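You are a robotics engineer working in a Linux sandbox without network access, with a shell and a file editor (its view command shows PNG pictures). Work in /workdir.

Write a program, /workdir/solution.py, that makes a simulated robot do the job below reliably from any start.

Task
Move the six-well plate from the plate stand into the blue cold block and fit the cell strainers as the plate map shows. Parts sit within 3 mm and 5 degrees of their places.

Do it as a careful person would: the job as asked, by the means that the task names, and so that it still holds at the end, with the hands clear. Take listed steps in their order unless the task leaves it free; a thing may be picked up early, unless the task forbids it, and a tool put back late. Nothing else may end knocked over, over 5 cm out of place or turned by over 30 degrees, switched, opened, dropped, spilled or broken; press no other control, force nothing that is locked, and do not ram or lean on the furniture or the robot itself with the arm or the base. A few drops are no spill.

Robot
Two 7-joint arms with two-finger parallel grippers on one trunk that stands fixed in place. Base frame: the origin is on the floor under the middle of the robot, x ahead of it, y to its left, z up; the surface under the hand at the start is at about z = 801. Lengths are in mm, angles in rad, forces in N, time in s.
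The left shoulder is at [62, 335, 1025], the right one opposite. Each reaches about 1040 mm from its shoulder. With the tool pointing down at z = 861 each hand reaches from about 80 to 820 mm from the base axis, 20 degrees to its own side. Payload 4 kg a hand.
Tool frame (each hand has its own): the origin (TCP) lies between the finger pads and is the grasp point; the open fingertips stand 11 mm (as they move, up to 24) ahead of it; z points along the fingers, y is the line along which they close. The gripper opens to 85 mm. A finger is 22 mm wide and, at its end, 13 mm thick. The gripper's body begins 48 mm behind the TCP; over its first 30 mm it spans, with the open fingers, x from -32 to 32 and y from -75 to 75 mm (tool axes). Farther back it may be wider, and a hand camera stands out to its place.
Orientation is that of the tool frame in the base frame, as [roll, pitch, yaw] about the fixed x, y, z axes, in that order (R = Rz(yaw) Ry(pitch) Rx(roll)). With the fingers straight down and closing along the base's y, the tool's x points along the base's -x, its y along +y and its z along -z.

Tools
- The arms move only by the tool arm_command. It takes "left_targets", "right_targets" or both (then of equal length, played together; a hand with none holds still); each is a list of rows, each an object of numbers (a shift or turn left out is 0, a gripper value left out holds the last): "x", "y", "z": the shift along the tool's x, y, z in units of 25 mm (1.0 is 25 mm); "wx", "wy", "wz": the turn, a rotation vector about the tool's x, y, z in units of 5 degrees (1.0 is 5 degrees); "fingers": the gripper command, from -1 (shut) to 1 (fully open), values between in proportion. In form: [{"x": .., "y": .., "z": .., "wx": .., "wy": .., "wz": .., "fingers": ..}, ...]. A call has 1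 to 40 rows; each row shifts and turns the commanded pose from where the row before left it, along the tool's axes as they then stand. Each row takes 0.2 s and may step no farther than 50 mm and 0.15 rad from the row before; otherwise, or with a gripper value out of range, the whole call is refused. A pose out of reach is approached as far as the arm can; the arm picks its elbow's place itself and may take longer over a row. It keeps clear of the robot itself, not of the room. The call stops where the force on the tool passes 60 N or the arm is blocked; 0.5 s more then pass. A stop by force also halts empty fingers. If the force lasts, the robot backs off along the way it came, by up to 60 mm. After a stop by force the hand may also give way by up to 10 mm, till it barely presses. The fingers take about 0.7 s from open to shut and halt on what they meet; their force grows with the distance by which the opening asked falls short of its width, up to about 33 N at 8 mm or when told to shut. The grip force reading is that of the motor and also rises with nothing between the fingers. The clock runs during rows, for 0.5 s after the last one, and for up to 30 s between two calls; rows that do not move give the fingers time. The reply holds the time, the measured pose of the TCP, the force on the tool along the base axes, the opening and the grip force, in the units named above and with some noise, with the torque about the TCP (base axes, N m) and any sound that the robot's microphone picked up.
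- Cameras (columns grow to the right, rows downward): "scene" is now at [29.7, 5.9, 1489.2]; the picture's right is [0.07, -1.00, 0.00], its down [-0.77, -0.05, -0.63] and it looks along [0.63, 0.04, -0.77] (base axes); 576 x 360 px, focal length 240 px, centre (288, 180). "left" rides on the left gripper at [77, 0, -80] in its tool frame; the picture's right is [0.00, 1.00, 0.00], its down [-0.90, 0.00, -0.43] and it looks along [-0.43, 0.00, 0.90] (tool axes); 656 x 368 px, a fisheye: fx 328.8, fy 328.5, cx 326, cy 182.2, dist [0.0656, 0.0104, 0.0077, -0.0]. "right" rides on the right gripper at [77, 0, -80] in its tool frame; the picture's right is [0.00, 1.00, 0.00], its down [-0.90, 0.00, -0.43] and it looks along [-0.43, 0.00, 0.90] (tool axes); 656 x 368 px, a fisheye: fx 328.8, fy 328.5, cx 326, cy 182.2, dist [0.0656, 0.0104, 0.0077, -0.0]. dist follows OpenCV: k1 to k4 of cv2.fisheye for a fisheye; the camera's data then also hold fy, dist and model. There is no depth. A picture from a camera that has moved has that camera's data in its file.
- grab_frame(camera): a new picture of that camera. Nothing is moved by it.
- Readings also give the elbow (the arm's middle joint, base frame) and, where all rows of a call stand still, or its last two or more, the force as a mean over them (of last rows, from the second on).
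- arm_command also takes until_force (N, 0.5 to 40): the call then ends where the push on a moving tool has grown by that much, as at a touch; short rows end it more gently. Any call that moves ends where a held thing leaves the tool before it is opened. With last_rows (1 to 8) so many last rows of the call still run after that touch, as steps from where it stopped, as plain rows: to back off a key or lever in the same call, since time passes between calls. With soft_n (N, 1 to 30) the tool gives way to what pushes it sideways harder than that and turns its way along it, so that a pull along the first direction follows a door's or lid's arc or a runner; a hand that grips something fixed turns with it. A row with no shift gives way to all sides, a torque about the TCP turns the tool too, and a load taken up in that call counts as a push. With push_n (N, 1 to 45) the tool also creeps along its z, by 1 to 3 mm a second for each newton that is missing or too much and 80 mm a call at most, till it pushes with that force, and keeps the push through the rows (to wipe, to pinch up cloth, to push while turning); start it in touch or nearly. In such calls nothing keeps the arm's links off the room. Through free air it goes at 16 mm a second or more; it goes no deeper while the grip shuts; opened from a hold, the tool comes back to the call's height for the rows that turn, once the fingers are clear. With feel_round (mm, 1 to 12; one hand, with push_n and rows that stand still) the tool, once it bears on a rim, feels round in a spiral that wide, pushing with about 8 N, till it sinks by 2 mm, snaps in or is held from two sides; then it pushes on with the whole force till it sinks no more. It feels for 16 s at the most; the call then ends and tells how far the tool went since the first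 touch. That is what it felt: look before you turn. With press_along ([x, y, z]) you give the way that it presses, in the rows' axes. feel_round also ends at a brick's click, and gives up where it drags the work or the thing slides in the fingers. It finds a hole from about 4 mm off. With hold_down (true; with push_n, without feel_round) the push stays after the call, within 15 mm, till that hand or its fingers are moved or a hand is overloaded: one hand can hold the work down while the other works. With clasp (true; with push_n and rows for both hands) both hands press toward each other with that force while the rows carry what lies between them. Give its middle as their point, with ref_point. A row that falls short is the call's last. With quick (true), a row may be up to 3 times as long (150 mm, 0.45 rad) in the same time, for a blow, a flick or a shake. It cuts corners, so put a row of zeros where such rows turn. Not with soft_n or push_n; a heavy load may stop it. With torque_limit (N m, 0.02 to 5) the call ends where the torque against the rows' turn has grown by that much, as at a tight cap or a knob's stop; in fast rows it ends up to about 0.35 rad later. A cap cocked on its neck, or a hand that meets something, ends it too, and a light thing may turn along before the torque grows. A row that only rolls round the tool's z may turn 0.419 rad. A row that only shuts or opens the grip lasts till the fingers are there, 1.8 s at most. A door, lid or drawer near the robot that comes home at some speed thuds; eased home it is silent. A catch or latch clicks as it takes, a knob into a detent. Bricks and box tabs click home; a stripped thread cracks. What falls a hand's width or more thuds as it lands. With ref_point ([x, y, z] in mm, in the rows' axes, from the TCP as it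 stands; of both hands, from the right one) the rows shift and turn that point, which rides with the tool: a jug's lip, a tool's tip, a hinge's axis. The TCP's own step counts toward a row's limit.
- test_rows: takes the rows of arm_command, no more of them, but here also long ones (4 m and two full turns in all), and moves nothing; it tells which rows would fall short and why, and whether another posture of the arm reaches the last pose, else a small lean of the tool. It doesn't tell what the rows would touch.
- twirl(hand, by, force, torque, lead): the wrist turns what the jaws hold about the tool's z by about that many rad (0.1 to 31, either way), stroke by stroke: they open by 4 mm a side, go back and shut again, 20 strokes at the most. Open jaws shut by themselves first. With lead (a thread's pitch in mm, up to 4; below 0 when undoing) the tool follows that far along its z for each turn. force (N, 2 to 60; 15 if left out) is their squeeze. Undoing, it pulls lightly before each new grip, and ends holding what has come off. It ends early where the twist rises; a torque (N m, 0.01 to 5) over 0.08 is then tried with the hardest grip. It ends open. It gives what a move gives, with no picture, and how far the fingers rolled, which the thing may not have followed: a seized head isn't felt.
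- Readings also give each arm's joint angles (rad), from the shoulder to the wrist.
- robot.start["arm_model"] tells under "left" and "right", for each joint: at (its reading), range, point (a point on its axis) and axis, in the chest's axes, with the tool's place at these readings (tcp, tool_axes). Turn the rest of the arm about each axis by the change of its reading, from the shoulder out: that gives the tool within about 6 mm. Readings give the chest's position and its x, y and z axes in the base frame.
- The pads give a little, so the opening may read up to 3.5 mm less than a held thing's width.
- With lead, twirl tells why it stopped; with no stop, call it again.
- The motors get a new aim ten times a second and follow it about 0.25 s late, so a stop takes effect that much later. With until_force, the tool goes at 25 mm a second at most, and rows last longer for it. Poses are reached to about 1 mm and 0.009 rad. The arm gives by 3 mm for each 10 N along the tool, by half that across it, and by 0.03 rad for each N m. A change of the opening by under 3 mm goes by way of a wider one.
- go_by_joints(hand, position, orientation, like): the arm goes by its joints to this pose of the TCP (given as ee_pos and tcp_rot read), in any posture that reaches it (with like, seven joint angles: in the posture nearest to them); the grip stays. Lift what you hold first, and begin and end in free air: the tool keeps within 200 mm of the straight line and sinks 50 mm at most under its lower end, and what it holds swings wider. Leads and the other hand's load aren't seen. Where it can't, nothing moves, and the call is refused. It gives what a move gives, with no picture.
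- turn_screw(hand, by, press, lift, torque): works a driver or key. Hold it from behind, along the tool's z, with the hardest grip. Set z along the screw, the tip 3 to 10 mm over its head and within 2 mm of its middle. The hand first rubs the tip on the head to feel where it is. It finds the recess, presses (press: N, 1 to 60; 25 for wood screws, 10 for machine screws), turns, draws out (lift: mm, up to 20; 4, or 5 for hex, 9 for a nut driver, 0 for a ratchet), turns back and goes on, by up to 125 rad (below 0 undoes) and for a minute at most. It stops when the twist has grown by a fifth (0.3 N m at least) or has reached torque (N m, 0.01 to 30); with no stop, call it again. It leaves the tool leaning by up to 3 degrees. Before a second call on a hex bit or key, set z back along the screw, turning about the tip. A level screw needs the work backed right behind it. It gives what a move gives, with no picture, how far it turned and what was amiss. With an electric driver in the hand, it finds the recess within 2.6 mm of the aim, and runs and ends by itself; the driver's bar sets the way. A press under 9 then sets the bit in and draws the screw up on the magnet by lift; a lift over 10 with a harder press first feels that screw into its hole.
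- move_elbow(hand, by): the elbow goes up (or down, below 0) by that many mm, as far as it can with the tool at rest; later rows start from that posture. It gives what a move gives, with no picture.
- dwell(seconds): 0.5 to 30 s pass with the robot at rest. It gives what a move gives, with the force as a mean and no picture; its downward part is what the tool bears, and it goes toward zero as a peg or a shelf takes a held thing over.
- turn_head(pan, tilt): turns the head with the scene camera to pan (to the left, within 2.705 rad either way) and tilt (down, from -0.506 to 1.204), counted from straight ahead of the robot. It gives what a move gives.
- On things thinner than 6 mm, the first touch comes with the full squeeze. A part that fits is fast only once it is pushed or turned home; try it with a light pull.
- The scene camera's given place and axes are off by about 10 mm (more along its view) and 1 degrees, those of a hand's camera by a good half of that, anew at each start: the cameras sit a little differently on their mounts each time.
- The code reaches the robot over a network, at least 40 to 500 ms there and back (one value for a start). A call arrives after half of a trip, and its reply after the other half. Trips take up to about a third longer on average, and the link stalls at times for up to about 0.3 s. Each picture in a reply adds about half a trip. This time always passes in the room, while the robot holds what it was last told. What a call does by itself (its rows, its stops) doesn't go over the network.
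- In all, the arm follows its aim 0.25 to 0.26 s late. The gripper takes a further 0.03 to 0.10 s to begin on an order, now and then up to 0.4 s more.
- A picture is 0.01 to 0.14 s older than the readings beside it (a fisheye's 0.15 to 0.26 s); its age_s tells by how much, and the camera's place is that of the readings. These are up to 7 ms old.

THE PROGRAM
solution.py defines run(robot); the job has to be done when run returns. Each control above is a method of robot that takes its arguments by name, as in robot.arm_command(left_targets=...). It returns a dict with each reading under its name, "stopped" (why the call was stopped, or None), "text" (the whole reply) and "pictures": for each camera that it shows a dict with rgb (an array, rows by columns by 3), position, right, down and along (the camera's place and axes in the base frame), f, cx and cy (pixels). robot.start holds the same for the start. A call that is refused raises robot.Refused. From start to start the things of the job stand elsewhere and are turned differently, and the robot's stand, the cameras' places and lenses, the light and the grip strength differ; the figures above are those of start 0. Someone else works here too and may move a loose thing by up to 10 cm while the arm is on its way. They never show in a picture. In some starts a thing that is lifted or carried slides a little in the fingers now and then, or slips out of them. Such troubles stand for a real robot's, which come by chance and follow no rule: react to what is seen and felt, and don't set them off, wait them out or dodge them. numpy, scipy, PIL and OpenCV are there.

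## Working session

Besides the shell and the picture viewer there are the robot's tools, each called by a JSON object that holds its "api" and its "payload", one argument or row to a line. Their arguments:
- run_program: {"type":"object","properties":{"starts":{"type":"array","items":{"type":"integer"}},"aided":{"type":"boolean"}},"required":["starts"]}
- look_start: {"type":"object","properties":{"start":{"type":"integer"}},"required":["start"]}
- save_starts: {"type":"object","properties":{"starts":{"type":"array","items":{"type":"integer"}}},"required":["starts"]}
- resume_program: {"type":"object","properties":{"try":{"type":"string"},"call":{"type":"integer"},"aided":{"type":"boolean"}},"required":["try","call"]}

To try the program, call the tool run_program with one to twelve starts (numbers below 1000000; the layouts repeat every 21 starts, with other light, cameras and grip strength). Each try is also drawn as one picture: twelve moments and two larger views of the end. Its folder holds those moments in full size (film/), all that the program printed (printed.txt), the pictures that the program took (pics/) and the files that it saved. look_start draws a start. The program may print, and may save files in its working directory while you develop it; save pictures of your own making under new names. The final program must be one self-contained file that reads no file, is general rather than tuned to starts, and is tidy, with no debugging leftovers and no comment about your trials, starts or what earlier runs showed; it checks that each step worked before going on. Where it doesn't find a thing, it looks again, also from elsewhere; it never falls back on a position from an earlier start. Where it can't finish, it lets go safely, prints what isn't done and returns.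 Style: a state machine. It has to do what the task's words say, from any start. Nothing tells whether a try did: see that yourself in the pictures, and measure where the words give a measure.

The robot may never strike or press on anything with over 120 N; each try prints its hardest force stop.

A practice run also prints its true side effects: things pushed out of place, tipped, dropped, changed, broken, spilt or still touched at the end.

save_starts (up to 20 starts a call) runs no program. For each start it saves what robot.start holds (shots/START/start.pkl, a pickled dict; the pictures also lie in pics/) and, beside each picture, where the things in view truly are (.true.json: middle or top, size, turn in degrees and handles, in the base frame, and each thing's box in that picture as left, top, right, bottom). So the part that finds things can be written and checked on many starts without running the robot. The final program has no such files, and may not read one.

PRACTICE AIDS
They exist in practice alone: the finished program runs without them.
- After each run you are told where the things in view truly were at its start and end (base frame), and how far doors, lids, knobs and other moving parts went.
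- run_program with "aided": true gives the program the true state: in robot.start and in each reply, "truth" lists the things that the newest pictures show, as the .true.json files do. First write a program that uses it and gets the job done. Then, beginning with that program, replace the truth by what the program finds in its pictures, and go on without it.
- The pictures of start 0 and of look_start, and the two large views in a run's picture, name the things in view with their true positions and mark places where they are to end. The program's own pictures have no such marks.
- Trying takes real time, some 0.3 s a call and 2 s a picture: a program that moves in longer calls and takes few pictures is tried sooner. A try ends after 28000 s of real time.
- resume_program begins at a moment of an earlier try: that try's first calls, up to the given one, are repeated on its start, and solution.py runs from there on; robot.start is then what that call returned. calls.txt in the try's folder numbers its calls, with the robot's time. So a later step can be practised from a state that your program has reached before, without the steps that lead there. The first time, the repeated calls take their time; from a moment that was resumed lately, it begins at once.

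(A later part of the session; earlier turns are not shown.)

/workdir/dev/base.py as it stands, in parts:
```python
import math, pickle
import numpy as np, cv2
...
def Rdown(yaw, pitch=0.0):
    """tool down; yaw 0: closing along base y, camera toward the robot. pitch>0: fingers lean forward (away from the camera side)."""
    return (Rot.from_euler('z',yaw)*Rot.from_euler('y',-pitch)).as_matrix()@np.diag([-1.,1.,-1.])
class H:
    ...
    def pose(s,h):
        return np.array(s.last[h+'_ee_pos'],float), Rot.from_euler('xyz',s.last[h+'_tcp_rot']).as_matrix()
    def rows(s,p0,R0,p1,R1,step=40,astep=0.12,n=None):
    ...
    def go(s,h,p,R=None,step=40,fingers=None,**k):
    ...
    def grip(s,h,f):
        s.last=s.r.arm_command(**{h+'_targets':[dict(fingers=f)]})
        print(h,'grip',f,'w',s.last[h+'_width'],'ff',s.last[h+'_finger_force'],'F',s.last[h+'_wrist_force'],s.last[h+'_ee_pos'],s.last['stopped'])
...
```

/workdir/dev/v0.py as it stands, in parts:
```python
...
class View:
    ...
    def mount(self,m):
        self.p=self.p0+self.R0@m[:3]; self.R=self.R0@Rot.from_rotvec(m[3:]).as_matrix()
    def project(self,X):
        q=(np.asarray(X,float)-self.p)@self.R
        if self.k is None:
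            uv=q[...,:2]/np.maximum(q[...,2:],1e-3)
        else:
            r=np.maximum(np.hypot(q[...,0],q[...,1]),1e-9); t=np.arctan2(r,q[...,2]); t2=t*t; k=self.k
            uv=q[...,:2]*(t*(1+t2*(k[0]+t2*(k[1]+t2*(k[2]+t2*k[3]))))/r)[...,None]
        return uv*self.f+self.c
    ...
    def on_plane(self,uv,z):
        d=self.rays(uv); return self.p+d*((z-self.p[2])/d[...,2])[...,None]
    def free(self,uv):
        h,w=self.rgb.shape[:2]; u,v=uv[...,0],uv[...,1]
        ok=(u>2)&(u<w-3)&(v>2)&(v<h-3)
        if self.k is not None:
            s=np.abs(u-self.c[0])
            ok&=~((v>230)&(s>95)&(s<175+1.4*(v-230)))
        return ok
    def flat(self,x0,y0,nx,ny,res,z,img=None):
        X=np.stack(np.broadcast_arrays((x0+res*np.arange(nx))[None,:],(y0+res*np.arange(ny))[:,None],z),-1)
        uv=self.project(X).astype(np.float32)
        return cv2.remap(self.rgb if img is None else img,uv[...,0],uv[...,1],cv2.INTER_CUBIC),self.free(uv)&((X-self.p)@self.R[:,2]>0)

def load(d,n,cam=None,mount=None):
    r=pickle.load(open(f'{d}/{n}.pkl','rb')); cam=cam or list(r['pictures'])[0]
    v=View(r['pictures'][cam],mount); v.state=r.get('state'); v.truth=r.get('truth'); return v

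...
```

View /workdir/pics/z.png

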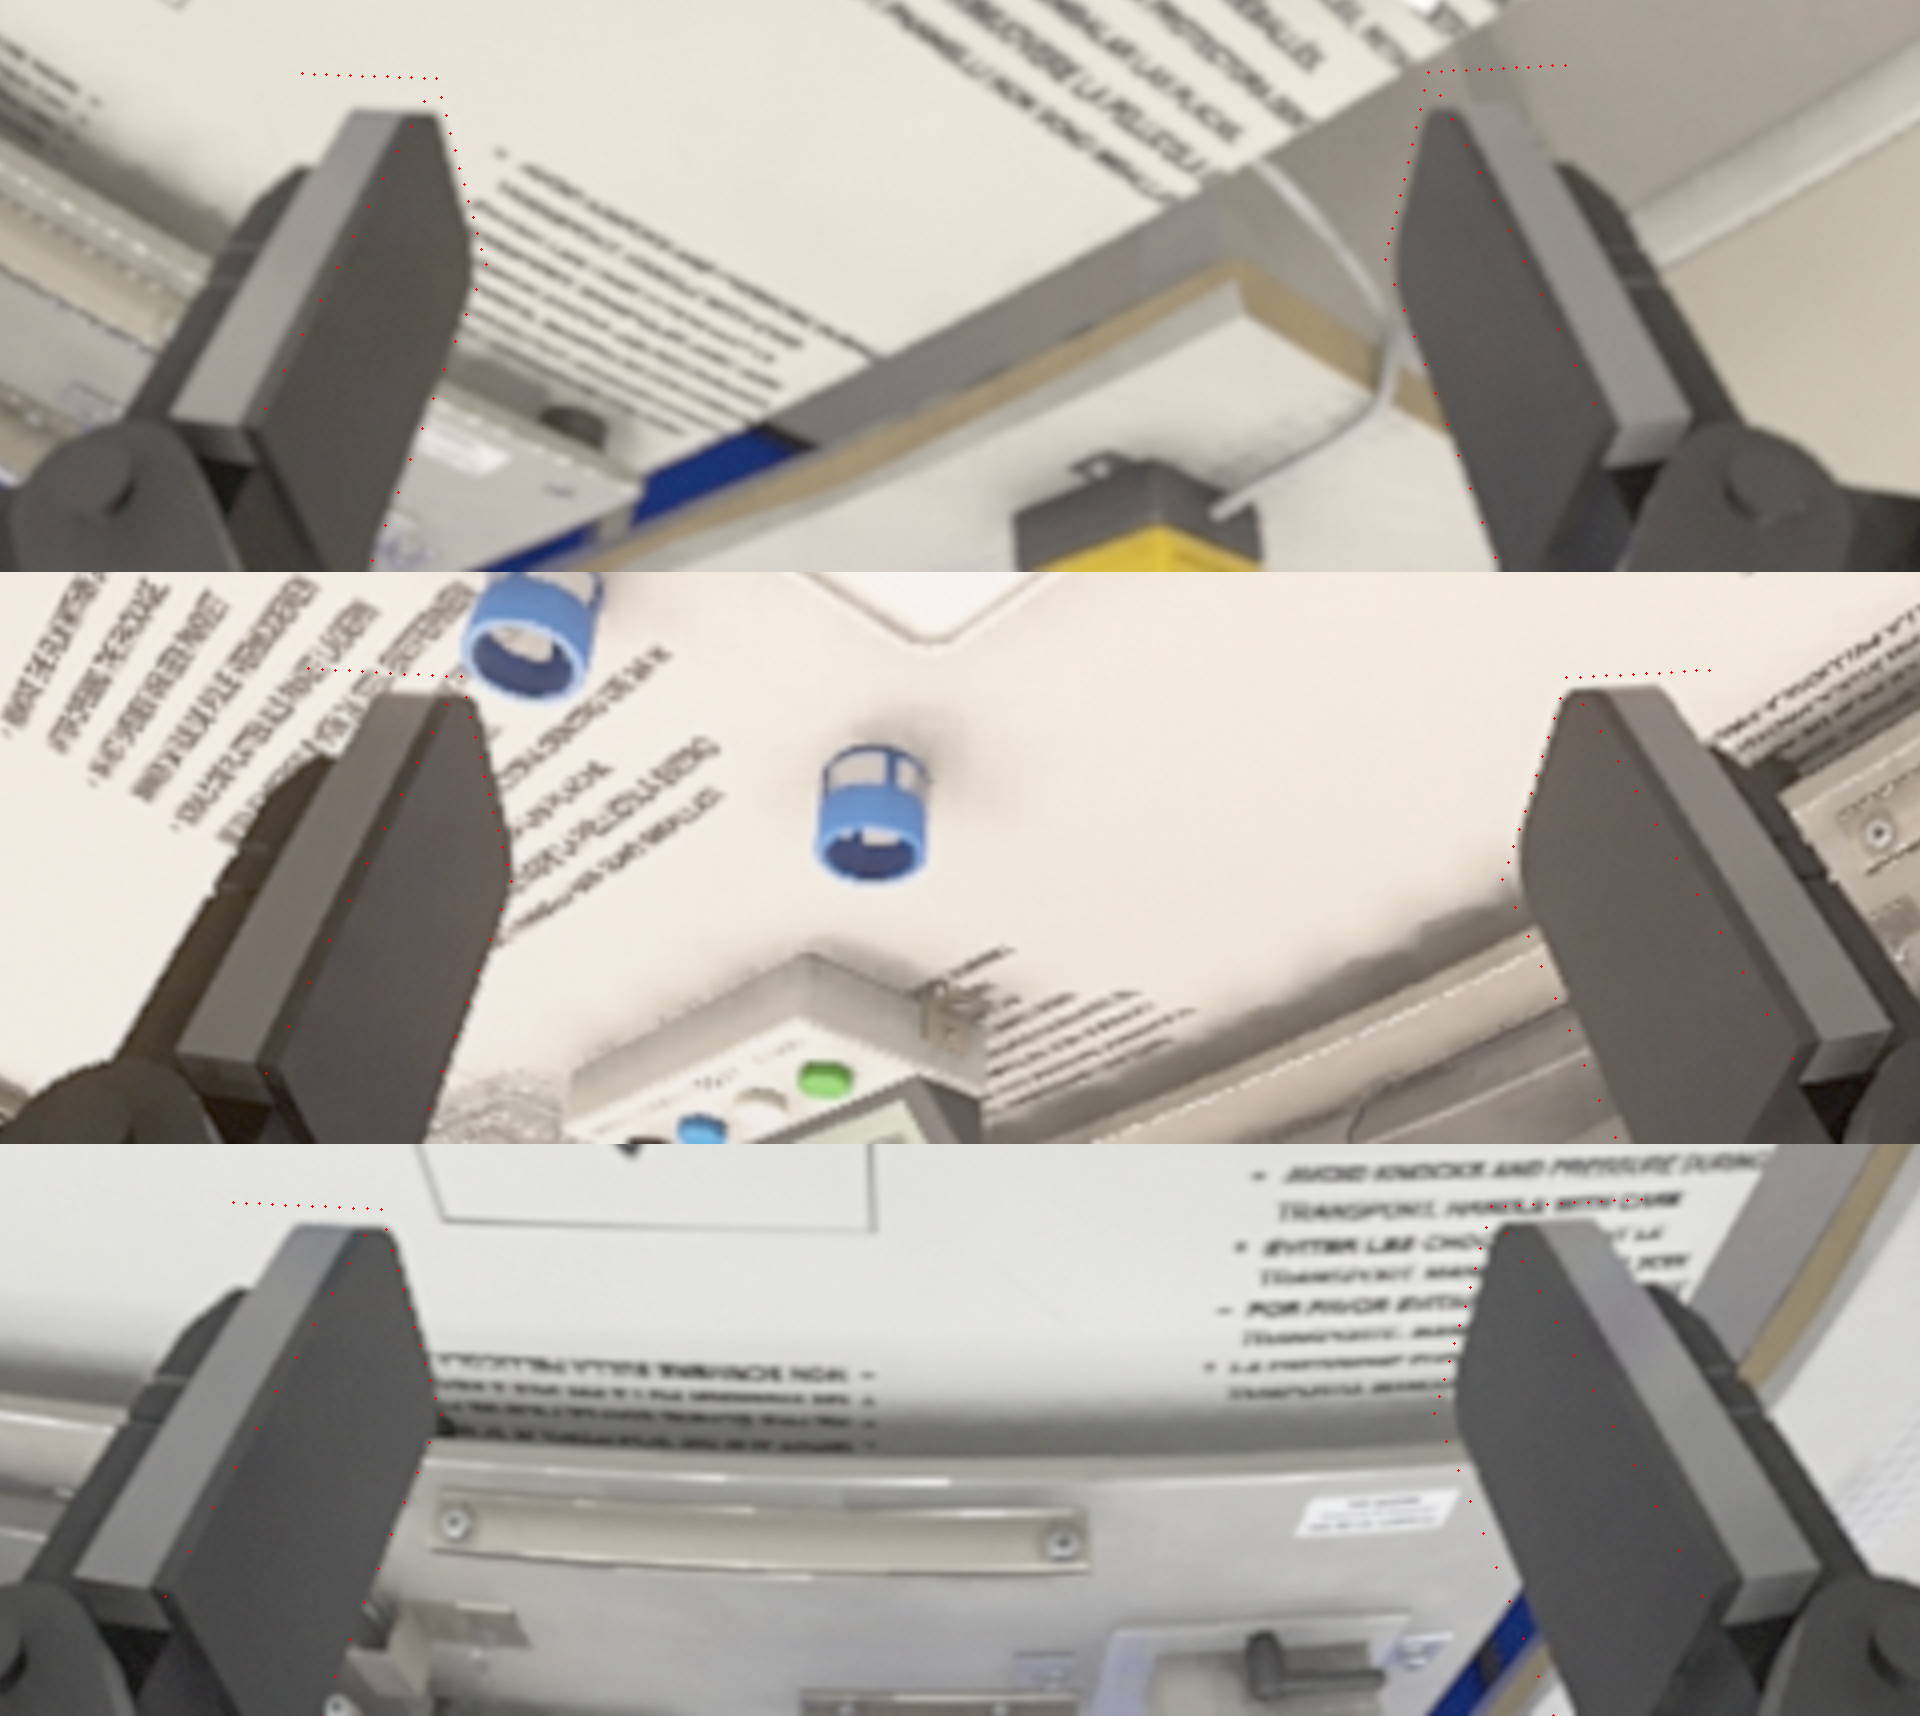

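```bash
cd /workdir/dev; cat > t3.py <<'E'
from v0 import *
np.set_printoptions(suppress=True,precision=3,linewidth=150)
for s,c in [(0,'l'),(8,'l'),(14,'r')]:
    h={'l':'left','r':'right'}[c]
    for i in range(6):
        v=load(f'/workdir/runs/005_start{s}',f'{c}c{i}')
        p=np.array(v.state[h+'_ee_pos']); R=Rot.from_euler('xyz',v.state[h+'_tcp_rot']).as_matrix()
        print(s,c,R.T@(v.p0-p),np.degrees(Rot.from_matrix(R.T@v.R0).as_euler('zyx')),v.f,v.c,v.k)
E
python3 t3.py
```

```text
0 l [ 76.8    -0.493 -79.7  ] [ 89.999 -25.399  -0.126] [328.8 328.5] [326.  182.2] [ 0.066  0.01   0.008 -0.   ]
0 l [ 77.011  -0.442 -80.088] [ 90.061 -25.547  -0.098] [328.8 328.5] [326.  182.2] [ 0.066  0.01   0.008 -0.   ]
0 l [ 77.209  -0.352 -79.86 ] [ 90.02  -25.543  -0.081] [328.8 328.5] [326.  182.2] [ 0.066  0.01   0.008 -0.   ]
0 l [ 77.628   0.122 -79.509] [ 90.063 -25.674  -0.   ] [328.8 328.5] [326.  182.2] [ 0.066  0.01   0.008 -0.   ]
0 l [ 77.157   0.15  -79.931] [ 90.026 -25.519   0.046] [328.8 328.5] [326.  182.2] [ 0.066  0.01   0.008 -0.   ]
0 l [ 77.375   0.088 -80.105] [ 90.111 -25.51    0.058] [328.8 328.5] [326.  182.2] [ 0.066  0.01   0.008 -0.   ]
8 l [ 77.5     0.056 -79.8  ] [ 90.007 -25.558   0.021] [328.8 328.5] [326.  182.2] [ 0.066  0.01   0.008 -0.   ]
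8 l [ 77.472   0.428 -79.705] [ 89.959 -25.596   0.079] [328.8 328.5] [326.  182.2] [ 0.066  0.01   0.008 -0.   ]
8 l [ 76.952   0.515 -80.034] [ 89.905 -25.427   0.083] [328.8 328.5] [326.  182.2] [ 0.066  0.01   0.008 -0.   ]
8 l [ 76.5     0.194 -80.069] [ 89.931 -25.455   0.052] [328.8 328.5] [326.  182.2] [ 0.066  0.01   0.008 -0.   ]
8 l [ 76.73   -0.524 -79.699] [ 89.907 -25.495  -0.041] [328.8 328.5] [326.  182.2] [ 0.066  0.01   0.008 -0.   ]
8 l [ 76.549  -0.367 -80.065] [ 89.927 -25.421  -0.105] [328.8 328.5] [326.  182.2] [ 0.066  0.01   0.008 -0.   ]
14 r [ 77.058   0.472 -79.145] [ 90.108 -25.57   -0.018] [328.8 328.5] [326.  182.2] [ 0.066  0.01   0.008 -0.   ]
14 r [ 77.214   0.04  -79.5  ] [ 90.035 -25.423  -0.053] [328.8 328.5] [326.  182.2] [ 0.066  0.01   0.008 -0.   ]
14 r [ 77.467  -0.279 -79.109] [ 90.024 -25.399  -0.042] [328.8 328.5] [326.  182.2] [ 0.066  0.01   0.008 -0.   ]
14 r [ 76.767  -0.227 -79.044] [ 90.113 -25.312   0.06 ] [328.8 328.5] [326.  182.2] [ 0.066  0.01   0.008 -0.   ]
14 r [ 76.676  -0.215 -79.517] [ 90.134 -25.385   0.139] [328.8 328.5] [326.  182.2] [ 0.066  0.01   0.008 -0.   ]
14 r [ 76.797  -0.435 -79.063] [ 90.086 -25.378   0.153] [328.8 328.5] [326.  182.2] [ 0.066  0.01   0.008 -0.   ]
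```

```bash
cd /workdir/dev; cat > t4.py <<'E'
from v0 import *
import v0
np.set_printoptions(suppress=True,precision=2,linewidth=170)
M=pickle.load(open('M.pkl','rb'))
def matches(views,centre,z,win=8):
    half=280; res=0.7; n=int(2*half/res); x0,y0=centre[0]-half,centre[1]-half; P=14
    flats=[]
    for v in views:
        g,ok=v.flat(x0,y0,n,n,res,z,cv2.cvtColor(v.rgb,cv2.COLOR_RGB2GRAY).astype(np.float32))
        g=cv2.GaussianBlur(g,(0,0),1.0)-cv2.GaussianBlur(g,(0,0),5)
        ok=cv2.erode(ok.astype(np.uint8),np.ones((2*P+3,2*P+3),np.uint8))
        b=P+win+1; ok[:b]=0; ok[-b:]=0; ok[:,:b]=0; ok[:,-b:]=0
        flats.append((g,ok))
    pairs=[]
    for i,j in itertools.combinations(range(len(views)),2):
        (a,oa),(b,ob)=flats[i],flats[j]
        pts=cv2.goodFeaturesToTrack(a,200,0.02,9,mask=oa&ob,blockSize=7)
        if pts is None: continue
        A,B=[],[]
        for x,y in pts[:,0].astype(int):
            s=cv2.matchTemplate(b[y-P-win:y+P+win+1,x-P-win:x+P+win+1],a[y-P:y+P+1,x-P:x+P+1],cv2.TM_CCOEFF_NORMED)
            _,best,_,(u,w)=cv2.minMaxLoc(s)
            if best<0.85 or not(0<u<2*win and 0<w<2*win) or np.hypot(u-win,w-win)>2: continue
            du=0.5*(s[w,u-1]-s[w,u+1])/(s[w,u-1]-2*best+s[w,u+1]-1e-9); dw=0.5*(s[w-1,u]-s[w+1,u])/(s[w-1,u]-2*best+s[w+1,u]-1e-9)
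            A.append((x0+res*x,y0+res*y,z)); B.append((x0+res*(x+u+du-win),y0+res*(y+w+dw-win),z))
        if len(A)>3: pairs.append((views[i],views[i].project(A),views[j],views[j].project(B)))
    return pairs
Rc=np.column_stack([[0,1,0],[-math.cos(math.radians(25.5)),0,-math.sin(math.radians(25.5))],[-math.sin(math.radians(25.5)),0,math.cos(math.radians(25.5))]])
for (s,c),m in M.items():
    h={'l':'left','r':'right'}[c]
    V=[load(f'/workdir/runs/005_start{s}',f'{c}c{i}',mount=m) for i in range(6)]
    z0={(0,'l'):800.6,(14,'r'):797.5}.get((s,c),799)
    pairs=matches(V,V[5].on_plane(V[5].c,800),z0)
    given=[(v.p0.copy(),v.R0.copy()) for v in V]
    print(s,c,sum(len(p[1]) for p in pairs))
    for src in('cam','ee'):
        for v,g in zip(V,given):
            p=np.array(v.state[h+'_ee_pos']); R=Rot.from_euler('xyz',v.state[h+'_tcp_rot']).as_matrix()
            v.p0,v.R0=g if src=='cam' else (p+R@[77,0,-80],R@Rc)
        for free in(0,1):
            def f(x):
                for v in V:
                    v.mount(x[:6]); v.f=np.array([328.8,328.5])*(1+x[7]*free/100); v.c=np.array([326,182.2])+x[8:10]*free
                return np.r_[np.concatenate([(a.on_plane(ua,x[6])-b.on_plane(ub,x[6]))[:,:2].ravel() for a,ua,b,ub in pairs]),x[7:]*1e-3]
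            x=least_squares(f,np.r_[m,z0,0,0,0],loss='soft_l1',f_scale=0.15,x_scale=[1,1,1,.003,.003,.003,1,1,1,1]).x
            print('   ',src,free,np.median(np.abs(f(x))).round(3),x[:3],np.degrees(x[3:6]),x[6:])
E
python3 t4.py
```

```text
0 l 959
    cam 0 0.13 [ 2.27 -0.57  2.84] [ 0.09 -0.27  0.39] [800.59   0.     0.     0.  ]
    cam 1 0.094 [ 1.72 -1.19  2.62] [ 0.41 -0.6   0.34] [800.99   0.2   -2.49  -2.44]
    ee 0 0.136 [ 2.36 -1.85  4.3 ] [ 0.03 -0.28  0.32] [798.64   0.     0.     0.  ]
    ee 1 0.125 [ 2.42 -1.5   1.06] [-0.18 -0.13  0.19] [799.55   0.88   0.71   1.28]
0 r 259
    cam 0 0.192 [-0.83 -0.31  1.05] [ 0.08  0.43 -0.12] [800.47   0.     0.     0.  ]
    cam 1 0.098 [-2.1  -0.18  2.07] [ 0.1  -0.22 -0.17] [800.61  -0.09  -5.02  -0.03]
    ee 0 0.11 [ 0.95 -0.26  2.91] [0.05 0.11 0.04] [802.61   0.     0.     0.  ]
    ee 1 0.093 [-1.22 -0.06  5.29] [ 0.17 -0.18 -0.24] [800.79  -0.71  -3.87  -0.17]
4 l 647
    cam 0 0.061 [ 2.82 -0.97 -1.71] [-0.22  0.34  0.79] [799.13   0.     0.     0.  ]
    cam 1 0.059 [ 2.67 -1.02 -2.19] [-0.23  0.29  0.77] [799.31   0.19  -0.49  -0.05]
    ee 0 0.156 [ 2.62 -1.8  -1.06] [-0.28  0.46  0.49] [799.2   0.    0.    0. ]
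    ee 1 0.104 [ 1.81 -2.41  0.51] [-0.03 -0.05  0.61] [799.41  -0.41  -3.55  -2.05]
14 l 1397
    cam 0 0.084 [-4.51  0.85  6.92] [ 0.14  0.75 -0.76] [798.85   0.     0.     0.  ]
    cam 1 0.07 [-5.09  0.97  6.81] [ 0.06  0.45 -0.75] [799.18   0.11  -2.32   0.52]
    ee 0 0.106 [-3.48  1.57  7.19] [ 0.29  0.49 -0.51] [798.88   0.     0.     0.  ]
    ee 1 0.094 [-3.71  1.35  5.79] [ 0.27  0.4  -0.6 ] [799.19   0.5   -0.84  -0.09]
14 r 389
    cam 0 0.075 [-5.4  -0.14 15.22] [ 0.09 -0.33 -0.38] [797.11   0.     0.     0.  ]
    cam 1 0.069 [-6.1  -0.02 15.65] [ 0.1  -0.5  -0.43] [797.18  -0.18  -1.66   0.02]
    ee 0 0.066 [-5.08 -0.02 15.85] [ 0.1  -0.45 -0.19] [798.48   0.     0.     0.  ]
    ee 1 0.06 [-6.1  -0.24 16.33] [ 0.18 -0.72 -0.19] [798.82  -0.33  -2.42  -0.78]
8 l 567
    cam 0 0.103 [ 0.59  1.52 15.98] [-0.88  0.03  0.27] [799.13   0.     0.     0.  ]
    cam 1 0.057 [-0.03  1.23 17.75] [-0.74 -0.36  0.4 ] [799.03  -0.55  -2.67  -1.14]
    ee 0 0.183 [ 0.7   1.78 15.97] [-0.88  0.    0.17] [799.86   0.     0.     0.  ]
    ee 1 0.116 [-0.5   1.34 16.49] [-0.72 -0.57  0.21] [800.42  -0.1   -4.48  -1.43]
8 r 348
    cam 0 0.128 [ 1.78 -2.96 -8.73] [-0.32 -0.03 -0.65] [799.68   0.     0.     0.  ]
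    cam 1 0.079 [ 1.74 -3.19 -8.85] [-0.2  -0.31 -0.65] [799.65   0.25  -1.82  -0.69]
    ee 0 0.154 [ 3.06 -2.71 -6.98] [-0.21 -0.11 -0.81] [799.58   0.     0.     0.  ]
    ee 1 0.099 [ 2.4  -3.56 -6.8 ] [-0.03 -0.01 -0.74] [799.85  -0.29   0.31  -1.85]
```

```bash
cd /workdir/dev; cat > t5.py <<'E'
from v0 import *
np.set_printoptions(suppress=True,precision=2,linewidth=170)
M=pickle.load(open('M.pkl','rb'))
def ridge_fit(V,P,yaw,curves,x0,names):
    pass
def rect(a,b,z,n=14):
    t=np.linspace(-.85,.85,n); o=np.ones(n)
    X=np.vstack([np.c_[a*o,b*t],np.c_[-a*o,b*t],np.c_[a*t,b*o],np.c_[a*t,-b*o]]); T=np.vstack([np.c_[0*o,o]]*2+[np.c_[o,0*o]]*2)
    return np.c_[X,np.full(4*n,z)],np.c_[T,np.zeros(4*n)]
def rings(px,py,r,z,n=24):
    t=np.arange(n)*2*np.pi/n; X=[];T=[]
    for i in(-.5,.5):
        for j in(-1,0,1):
            X.append(np.c_[i*px+r*np.cos(t),j*py+r*np.sin(t),np.full(n,z)]); T.append(np.c_[-np.sin(t),np.cos(t),0*t])
    return np.vstack(X),np.vstack(T)
def model(x):
    parts=[rings(x[4],x[5],x[6],0),rect(x[7],x[8],x[9]),rect(x[10],x[11],x[12]),rect(x[13],x[14],x[15]),rings(x[4],x[5],x[16],x[17])]
    R=Rot.from_euler('z',x[3]).as_matrix()
    return np.vstack([p[0] for p in parts])@R.T+x[:3],np.vstack([p[1] for p in parts])@R.T
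for s,P,a in[(0,(793,260),0),(14,(843,210),0),(4,(695,356),np.pi/4),(8,(730,321),np.pi/4)]:
    V=[load(f'/workdir/runs/005_start{s}',f'p{i}',mount=M[s,'l']) for i in range(7)]
    if s==0: V+=[load('/workdir/runs/004_start0',n,mount=M[s,'l']) for n in('a1','a2','a4')]
    x=np.array([*P,1068.6,a,39.1,39.1,18.1,40.5,61.7,0,42.3,63.4,-8.5,42.3,63.4,-19.5,18,-17.5])
    for it,W in enumerate((4,3,2,1.5)):
        obs=[]
        X,T=model(x)
        for v in V:
            g=v.rgb.astype(np.float32).mean(2); g=cv2.GaussianBlur(g,(0,0),.7)-cv2.GaussianBlur(g,(0,0),2.5)
            u=v.project(X); t=v.project(X+.5*T)-u; n=np.c_[-t[:,1],t[:,0]]; n/=np.linalg.norm(n,axis=1)[:,None]
            o=np.arange(-W,W+.01,.25); q=u[:,None]+n[:,None]*o[:,None]
            pr=ndimage.map_coordinates(g,[q[...,1],q[...,0]],order=3); k=pr.argmax(1)
            ok=v.free(u)&(k>0)&(k<len(o)-1)&(pr.max(1)>4)
            obs.append((v,ok,(u+n*o[k][:,None])[ok],n[ok]))
        f=lambda x:np.concatenate([((v.project(model(x)[0][ok])-q)*n).sum(1) for v,ok,q,n in obs])
        fr=np.arange(18) if it else np.arange(4)
        def ff(y): z=x.copy(); z[fr]=y; return f(z)
        x[fr]=least_squares(ff,x[fr],loss='cauchy',f_scale=.5).x
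    print(s,np.median(np.abs(f(x))).round(2),x[:3],np.degrees(x[3]).round(2),x[4:])
    if s==14:
        out=[]
        for v in(V[2],V[6]):
            im=cv2.resize(v.rgb[:,:,::-1],None,fx=4,fy=4,interpolation=cv2.INTER_CUBIC)
            c=((v.project(x[:3])+.5)*4).astype(int)
            out.append(cv2.getRectSubPix(im,(1300,850),(float(c[0]),float(c[1]))))
        cv2.imwrite('../pics/z.png',np.vstack(out))
E
python3 t5.py
```

```text
0 0.28 [ 792.54  259.85 1069.01] -0.06 [ 39.04  39.09  18.    40.14  61.18  -0.29  42.09  63.69  -8.36  42.19  63.32 -19.5   17.36 -16.9 ]
14 0.25 [ 843.34  210.55 1068.4 ] 0.09 [ 39.05  39.04  18.    40.06  61.08  -0.24  41.96  63.29  -7.96  42.15  63.23 -19.58  17.4  -16.84]
4 0.27 [ 694.8   355.58 1068.46] 44.96 [ 39.11  39.19  18.01  40.13  61.35  -0.61  42.1   63.62  -8.48  42.34  63.55 -19.86  17.21 -17.25]
8 0.26 [ 730.21  320.74 1068.4 ] 45.16 [ 39.05  39.05  18.    40.05  61.03  -0.34  41.93  63.48  -8.3   42.28  63.32 -19.74  17.37 -17.05]
```

View /workdir/pics/z.png

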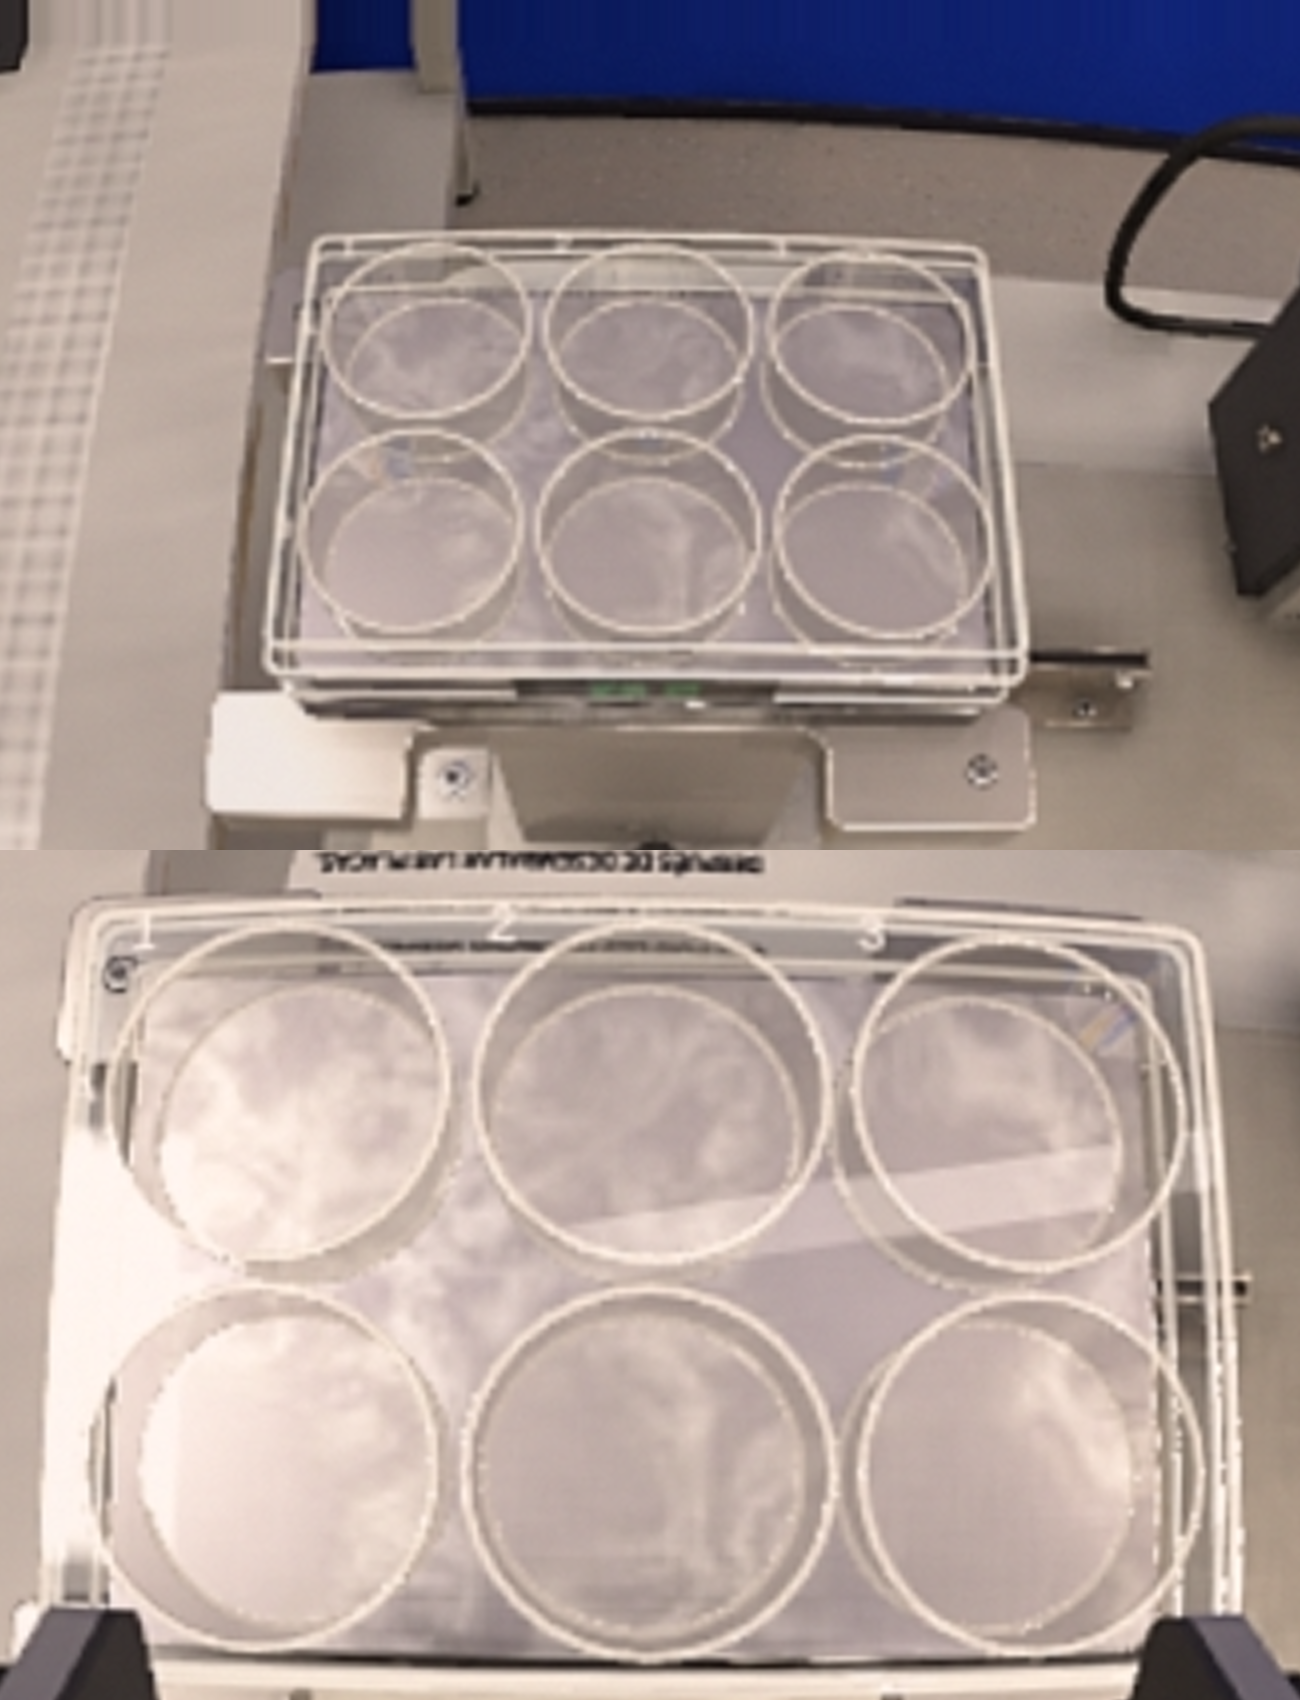

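```bash
cd /workdir; sed -i "s/^import math, pickle$/import math, pickle, time\nLOG=open('log.txt','a',buffering=1)\ndef print(*a): LOG.write(' '.join(str(x) for x in a)+'\\\\n')/" dev/base.py; head -5 dev/base.py
cat dev/base.py > solution.py; cat >> solution.py <<'E'
def Rz(a): return Rot.from_euler('z',a).as_matrix()
def Rt(yaw,lean): return Rdown(yaw+math.pi,-lean)
def tip(w): return 11+math.sqrt(57.15**2-(w/2-5)**2)-43.1
def run(robot):
    h=H(robot)
    T=robot.start['truth']
    pl=[t for t in T if t['name'].startswith('six')][0]
    P=np.array(pl['centre']); P[2]=1068.6; a=math.radians(pl['yaw']+90); A=Rz(a)
    B=P-A@np.array([483,200,0.]); B[2]=815
    def snap(c,n):
        h.last=robot.dwell(seconds=0.5); r=h.snap(c,n); print(n,h.last.get(c+'_joint angles'),h.last.get(c+'_elbow'),h.last[c+'_wrist_force'],h.last[c+'_torque'],h.last[c+'_width'],[(t['centre'],t['yaw'],t['tilt'],t['foot_top_z']) for t in r['truth'] if t['name'].startswith('six-well plate with')])
    def gj(hand,p,R,like):
        try:
            h.last=robot.go_by_joints(hand=hand,position=list(map(float,p)),orientation=list(Rot.from_matrix(R).as_euler('xyz')),like=like)
            print(hand,'gj',h.last[hand+'_joint angles'],h.last[hand+'_ee_pos'],h.last['t'],h.last['stopped'])
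        except robot.Refused as e: print('refused',e)
    gj('right',[420,-450,1100],Rt(-0.3,0.2),[-0.3,0.3,0,1.5,0,1.2,0])
    gj('left',[420,300,1150],Rt(0,0.3),[0.1,0.3,0,1.5,0,1.2,0])
    for lean in np.arange(0.1,0.8,0.02):
        W=P+A@[-19.5-309.5*math.sin(lean),0,0]+[0,0,309.5*math.cos(lean)+40]
        if np.linalg.norm(W-[62,335,1025])<722: break
    R=Rt(a,lean); d=max(7.0,11*math.sin(lean)+2)
    near=11*math.cos(lean)+(d+11*math.sin(lean))*math.tan(lean); off=(near-11*math.cos(lean))/2
    G=P+A@[-19.55+off,0,-d]-R[:,2]*tip(55)
    print('lean',lean,'d',d,'off',off,'G',G)
    h.go('left',G+A@[-60,0,60],R,fingers=66/42.5-1); snap('left','g0')
    p0,R0=h.pose('left'); r=robot.test_rows(left_targets=h.rows(p0,R0,G+A@[200,0,0],R)); print({k:v for k,v in r.items() if k!='truth'})
    h.go('left',G+[0,0,22],R); h.go('left',G+[0,0,22],R);h.go('left',G+[0,0,22],R); snap('left','g1')
    h.go('left',G,R,step=8,until_force=6); h.go('left',G,R); snap('left','g2')
    h.grip('left',-1); snap('left','g3')
    h.go('left',G+[0,0,20],R,step=8); snap('left','g4')
    h.go('left',G+A@[-130,0,20],R,step=25); snap('left','g5')
    D=B-P+[0,0,20.3]
    h.go('left',G+D+[0,0,110],R,step=25); snap('left','g6')
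    h.go('left',G+D+[0,0,20],R,step=25);h.go('left',G+D+[0,0,20],R,step=25); snap('left','g7')
    h.go('left',G+D+[0,0,-5],R,step=4,until_force=5); snap('left','g8')
    h.grip('left',66/42.5-1); snap('left','g9')
    h.go('left',G+D+[0,0,40],R,step=10); snap('left','g10')
    h.go('left',G+D+[0,0,90],Rt(a,0.2),fingers=1); snap('left','g11')
E
```

```text
import math, pickle, time
LOG=open('log.txt','a',buffering=1)
def print(*a): LOG.write(' '.join(str(x) for x in a)+'\n')
import numpy as np, cv2
from scipy.spatial.transform import Rotation as Rot
```

{"api": "run_program", "payload": {
  "starts": [14,12,4],
  "aided": true
}}

```text
start 14: the program ran to its end; ended at 56 s after 43 calls; force stops 0; side effects: none; picture: runs/006_start14/film.png
truly, at the start (base frame, mm): six-well plate with thermometer strip middle [843.0, 210.0, 1059.0], turned -90.0 degrees; cell strainer middle [497.0, -273.0, 814.0], turned 112.0 degrees; cell strainer middle [386.0, -273.0, 814.0], turned -128.0 degrees; cell strainer middle [467.0, -7.0, 814.0], turned 60.0 degrees; cell strainer middle [380.0, -135.0, 818.0], turned 135.0 degrees; cell strainer middle [497.0, -72.0, 814.0], turned 120.0 degrees; cell strainer middle [356.0, -195.0, 818.0], turned -176.0 degrees; cold block middle [360.0, 10.0, 811.0], turned -90.0 degrees; strainer tray middle [379.0, -160.0, 804.0], turned -90.0 degrees; plate map middle [457.0, 202.0, 816.0], turned -88.0 degrees
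truly, at the end (base frame, mm): six-well plate with thermometer strip middle [360.0, 10.0, 825.0], turned -90.0 degrees; cell strainer middle [497.0, -273.0, 814.0], turned 112.0 degrees; cell strainer middle [386.0, -273.0, 814.0], turned -128.0 degrees; cell strainer middle [467.0, -7.0, 814.0], turned 60.0 degrees; cell strainer middle [380.0, -135.0, 818.0], turned 135.0 degrees; cell strainer middle [497.0, -72.0, 814.0], turned 120.0 degrees; cell strainer middle [356.0, -195.0, 818.0], turned -176.0 degrees; cold block middle [360.0, 10.0, 811.0], turned -90.0 degrees; strainer tray middle [379.0, -160.0, 804.0], turned -90.0 degrees; plate map middle [457.0, 202.0, 816.0], turned -88.0 degrees; labeller power switch middle [578.0, -501.0, 839.0], turned to 60.0 degrees (shut 0.0, open 60.0); reset button middle [578.0, -464.0, 834.0], slid to -0.0 (shut 0.0, open 4.0); feed button middle [578.0, -426.0, 834.0], slid to -0.0 (shut 0.0, open 4.0); apply button middle [578.0, -389.0, 834.0], slid to -0.0 (shut 0.0, open 4.0); well plate lid middle [570.0, -612.0, 817.0], turned -93.0 degrees; six-well plate middle [570.0, -612.0, 810.0], turned -93.0 degrees
truly, parts that move: labeller power switch turns from 0 (shut) to 60 (open) degrees: 60 at the start, 60 to 60 on the way, 60 at the end; reset button slides from 0 (shut) to 4 (open) mm: -0 at the start, -0 to -0 on the way, -0 at the end; feed button slides from 0 (shut) to 4 (open) mm: -0 at the start, -0 to -0 on the way, -0 at the end; apply button slides from 0 (shut) to 4 (open) mm: -0 at the start, -0 to -0 on the way, -0 at the end; printer cover turns from 0 (shut) to 165 (open) degrees: -0 at the start, -0 to -0 on the way, -0 at the end; emergency stop button slides from 0 (shut) to 6 (open) mm: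 0 at the start, 0 to 0 on the way, 0 at the end; plate stand nest slides from 0 (shut) to 25 (open) mm: -0 at the start, -0 to -0 on the way, -0 at the end; height clamp lever turns from 0 (shut) to 80 (open) degrees: 0 at the start, 0 to 0 on the way, 0 at the end

start 12: the program ran to its end; ended at 55 s after 43 calls; force stops 0; side effects: none; picture: runs/006_start12/film.png
truly, at the start (base frame, mm): six-well plate with thermometer strip middle [743.0, 210.0, 1059.0], turned -90.0 degrees; cell strainer middle [247.0, -259.0, 814.0], turned 34.0 degrees; cell strainer middle [369.0, -5.0, 814.0], turned -118.0 degrees; cell strainer middle [293.0, -147.0, 818.0], turned -27.0 degrees; cell strainer middle [222.0, -185.0, 818.0], turned -91.0 degrees; cell strainer middle [394.0, -85.0, 814.0], turned 89.0 degrees; cell strainer middle [322.0, -260.0, 814.0], turned 105.0 degrees; print head lever middle [650.0, -158.0, 994.0], turned to -0.0 degrees (shut 0.0, open 85.0); plate map middle [297.0, 188.0, 816.0], turned -116.0 degrees; strainer tray middle [262.0, -148.0, 804.0], turned -90.0 degrees; ribbon take-up knob middle [723.0, -188.0, 1053.0], turned to 0.0 degrees (shut 0.0, open 360.0); printer cover middle [673.0, -337.0, 1012.0], turned to -0.0 degrees (shut 0.0, open 165.0); cold block middle [260.0, 10.0, 811.0], turned -90.0 degrees; ribbon supply knob middle [725.0, -281.0, 1054.0], turned to 0.0 degrees (shut 0.0, open 360.0); plate stand nest middle [742.0, 210.0, 1018.0], slid to -0.0 (shut 0.0, open 25.0)
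truly, at the end (base frame, mm): six-well plate with thermometer strip middle [260.0, 10.0, 825.0], turned -90.0 degrees; cell strainer middle [247.0, -259.0, 814.0], turned 34.0 degrees; cell strainer middle [369.0, -5.0, 814.0], turned -118.0 degrees; cell strainer middle [293.0, -147.0, 818.0], turned -27.0 degrees; cell strainer middle [222.0, -185.0, 818.0], turned -91.0 degrees; cell strainer middle [394.0, -85.0, 814.0], turned 89.0 degrees; cell strainer middle [322.0, -260.0, 814.0], turned 105.0 degrees; cold block middle [260.0, 10.0, 811.0], turned -90.0 degrees; strainer tray middle [262.0, -148.0, 804.0], turned -90.0 degrees; plate map middle [297.0, 188.0, 816.0], turned -116.0 degrees; labeller power switch middle [478.0, -501.0, 839.0], turned to 60.0 degrees (shut 0.0, open 60.0); reset button middle [478.0, -464.0, 834.0], slid to -0.0 (shut 0.0, open 4.0); feed button middle [478.0, -427.0, 834.0], slid to -0.0 (shut 0.0, open 4.0); apply button middle [478.0, -389.0, 834.0], slid to -0.0 (shut 0.0, open 4.0); printer cover middle [673.0, -337.0, 1012.0], turned to -0.0 degrees (shut 0.0, open 165.0); well plate lid middle [470.0, -612.0, 817.0], turned -93.0 degrees
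truly, parts that move: print head lever turns from 0 (shut) to 85 (open) degrees: -0 at the start, -0 to -0 on the way, -0 at the end; ribbon take-up knob turns from 0 (shut) to 360 (open) degrees: 0 at the start, 0 to 0 on the way, 0 at the end; printer cover turns from 0 (shut) to 165 (open) degrees: -0 at the start, -0 to -0 on the way, -0 at the end; ribbon supply knob turns from 0 (shut) to 360 (open) degrees: 0 at the start, 0 to 0 on the way, 0 at the end; plate stand nest slides from 0 (shut) to 25 (open) mm: -0 at the start, -0 to -0 on the way, -0 at the end; labeller power switch turns from 0 (shut) to 60 (open) degrees: 60 at the start, 60 to 60 on the way, 60 at the end; reset button slides from 0 (shut) to 4 (open) mm: -0 at the start, -0 to -0 on the way, -0 at the end; feed button slides from 0 (shut) to 4 (open) mm: -0 at the start, -0 to -0 on the way, -0 at the end

start 4: the program ran to its end; ended at 52 s after 43 calls; force stops 0; side effects: none; picture: runs/006_start4/film.png
truly, at the start (base frame, mm): six-well plate with thermometer strip middle [695.0, 356.0, 1059.0], turned -45.0 degrees; cell strainer middle [784.0, -279.0, 814.0], turned -105.0 degrees; cell strainer middle [614.0, -101.0, 814.0], turned 134.0 degrees; cell strainer middle [571.0, -227.0, 818.0], turned 59.0 degrees; cell strainer middle [679.0, -378.0, 814.0], turned 176.0 degrees; cell strainer middle [584.0, -41.0, 814.0], turned -162.0 degrees; cell strainer middle [738.0, -314.0, 814.0], turned 60.0 degrees; emergency stop button middle [349.0, 322.0, 897.0], slid to 0.0 (shut 0.0, open 6.0); plate map middle [339.0, 18.0, 816.0], turned -41.0 degrees
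truly, at the end (base frame, mm): six-well plate with thermometer strip middle [495.0, -127.0, 825.0], turned -45.0 degrees; cell strainer middle [784.0, -279.0, 814.0], turned -105.0 degrees; cell strainer middle [614.0, -101.0, 814.0], turned 134.0 degrees; cell strainer middle [571.0, -227.0, 818.0], turned 59.0 degrees; cell strainer middle [679.0, -378.0, 814.0], turned 176.0 degrees; cell strainer middle [584.0, -41.0, 814.0], turned -162.0 degrees; cell strainer middle [738.0, -314.0, 814.0], turned 60.0 degrees; cold block middle [495.0, -127.0, 811.0], turned -45.0 degrees; strainer tray middle [618.0, -234.0, 804.0], turned -44.0 degrees; plate map middle [339.0, 18.0, 816.0], turned -41.0 degrees; print head lever middle [889.0, 30.0, 994.0], turned to -0.0 degrees (shut 0.0, open 85.0)
truly, parts that move: emergency stop button slides from 0 (shut) to 6 (open) mm: 0 at the start, 0 to 0 on the way, 0 at the end; plate stand nest slides from 0 (shut) to 25 (open) mm: -0 at the start, -0 to -0 on the way, -0 at the end; height clamp lever turns from 0 (shut) to 80 (open) degrees: 0 at the start, 0 to 0 on the way, 0 at the end; plate stand column slides from 0 (shut) to 10 (open) mm: 0 at the start, 0 to 0 on the way, 0 at the end; front foot clamp lever turns from 0 (shut) to 80 (open) degrees: 0 at the start, 0 to 0 on the way, 0 at the end; applicator swing arm turns from 0 (shut) to 104 (open) degrees: -0 at the start, -0 to -0 on the way, -0 at the end; applicator pad slides from 0 (shut) to 90 (open) mm: 0 at the start, 0 to 0 on the way, 0 at the end; print head lever turns from 0 (shut) to 85 (open) degrees: -0 at the start, -0 to -0 on the way, -0 at the end
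```

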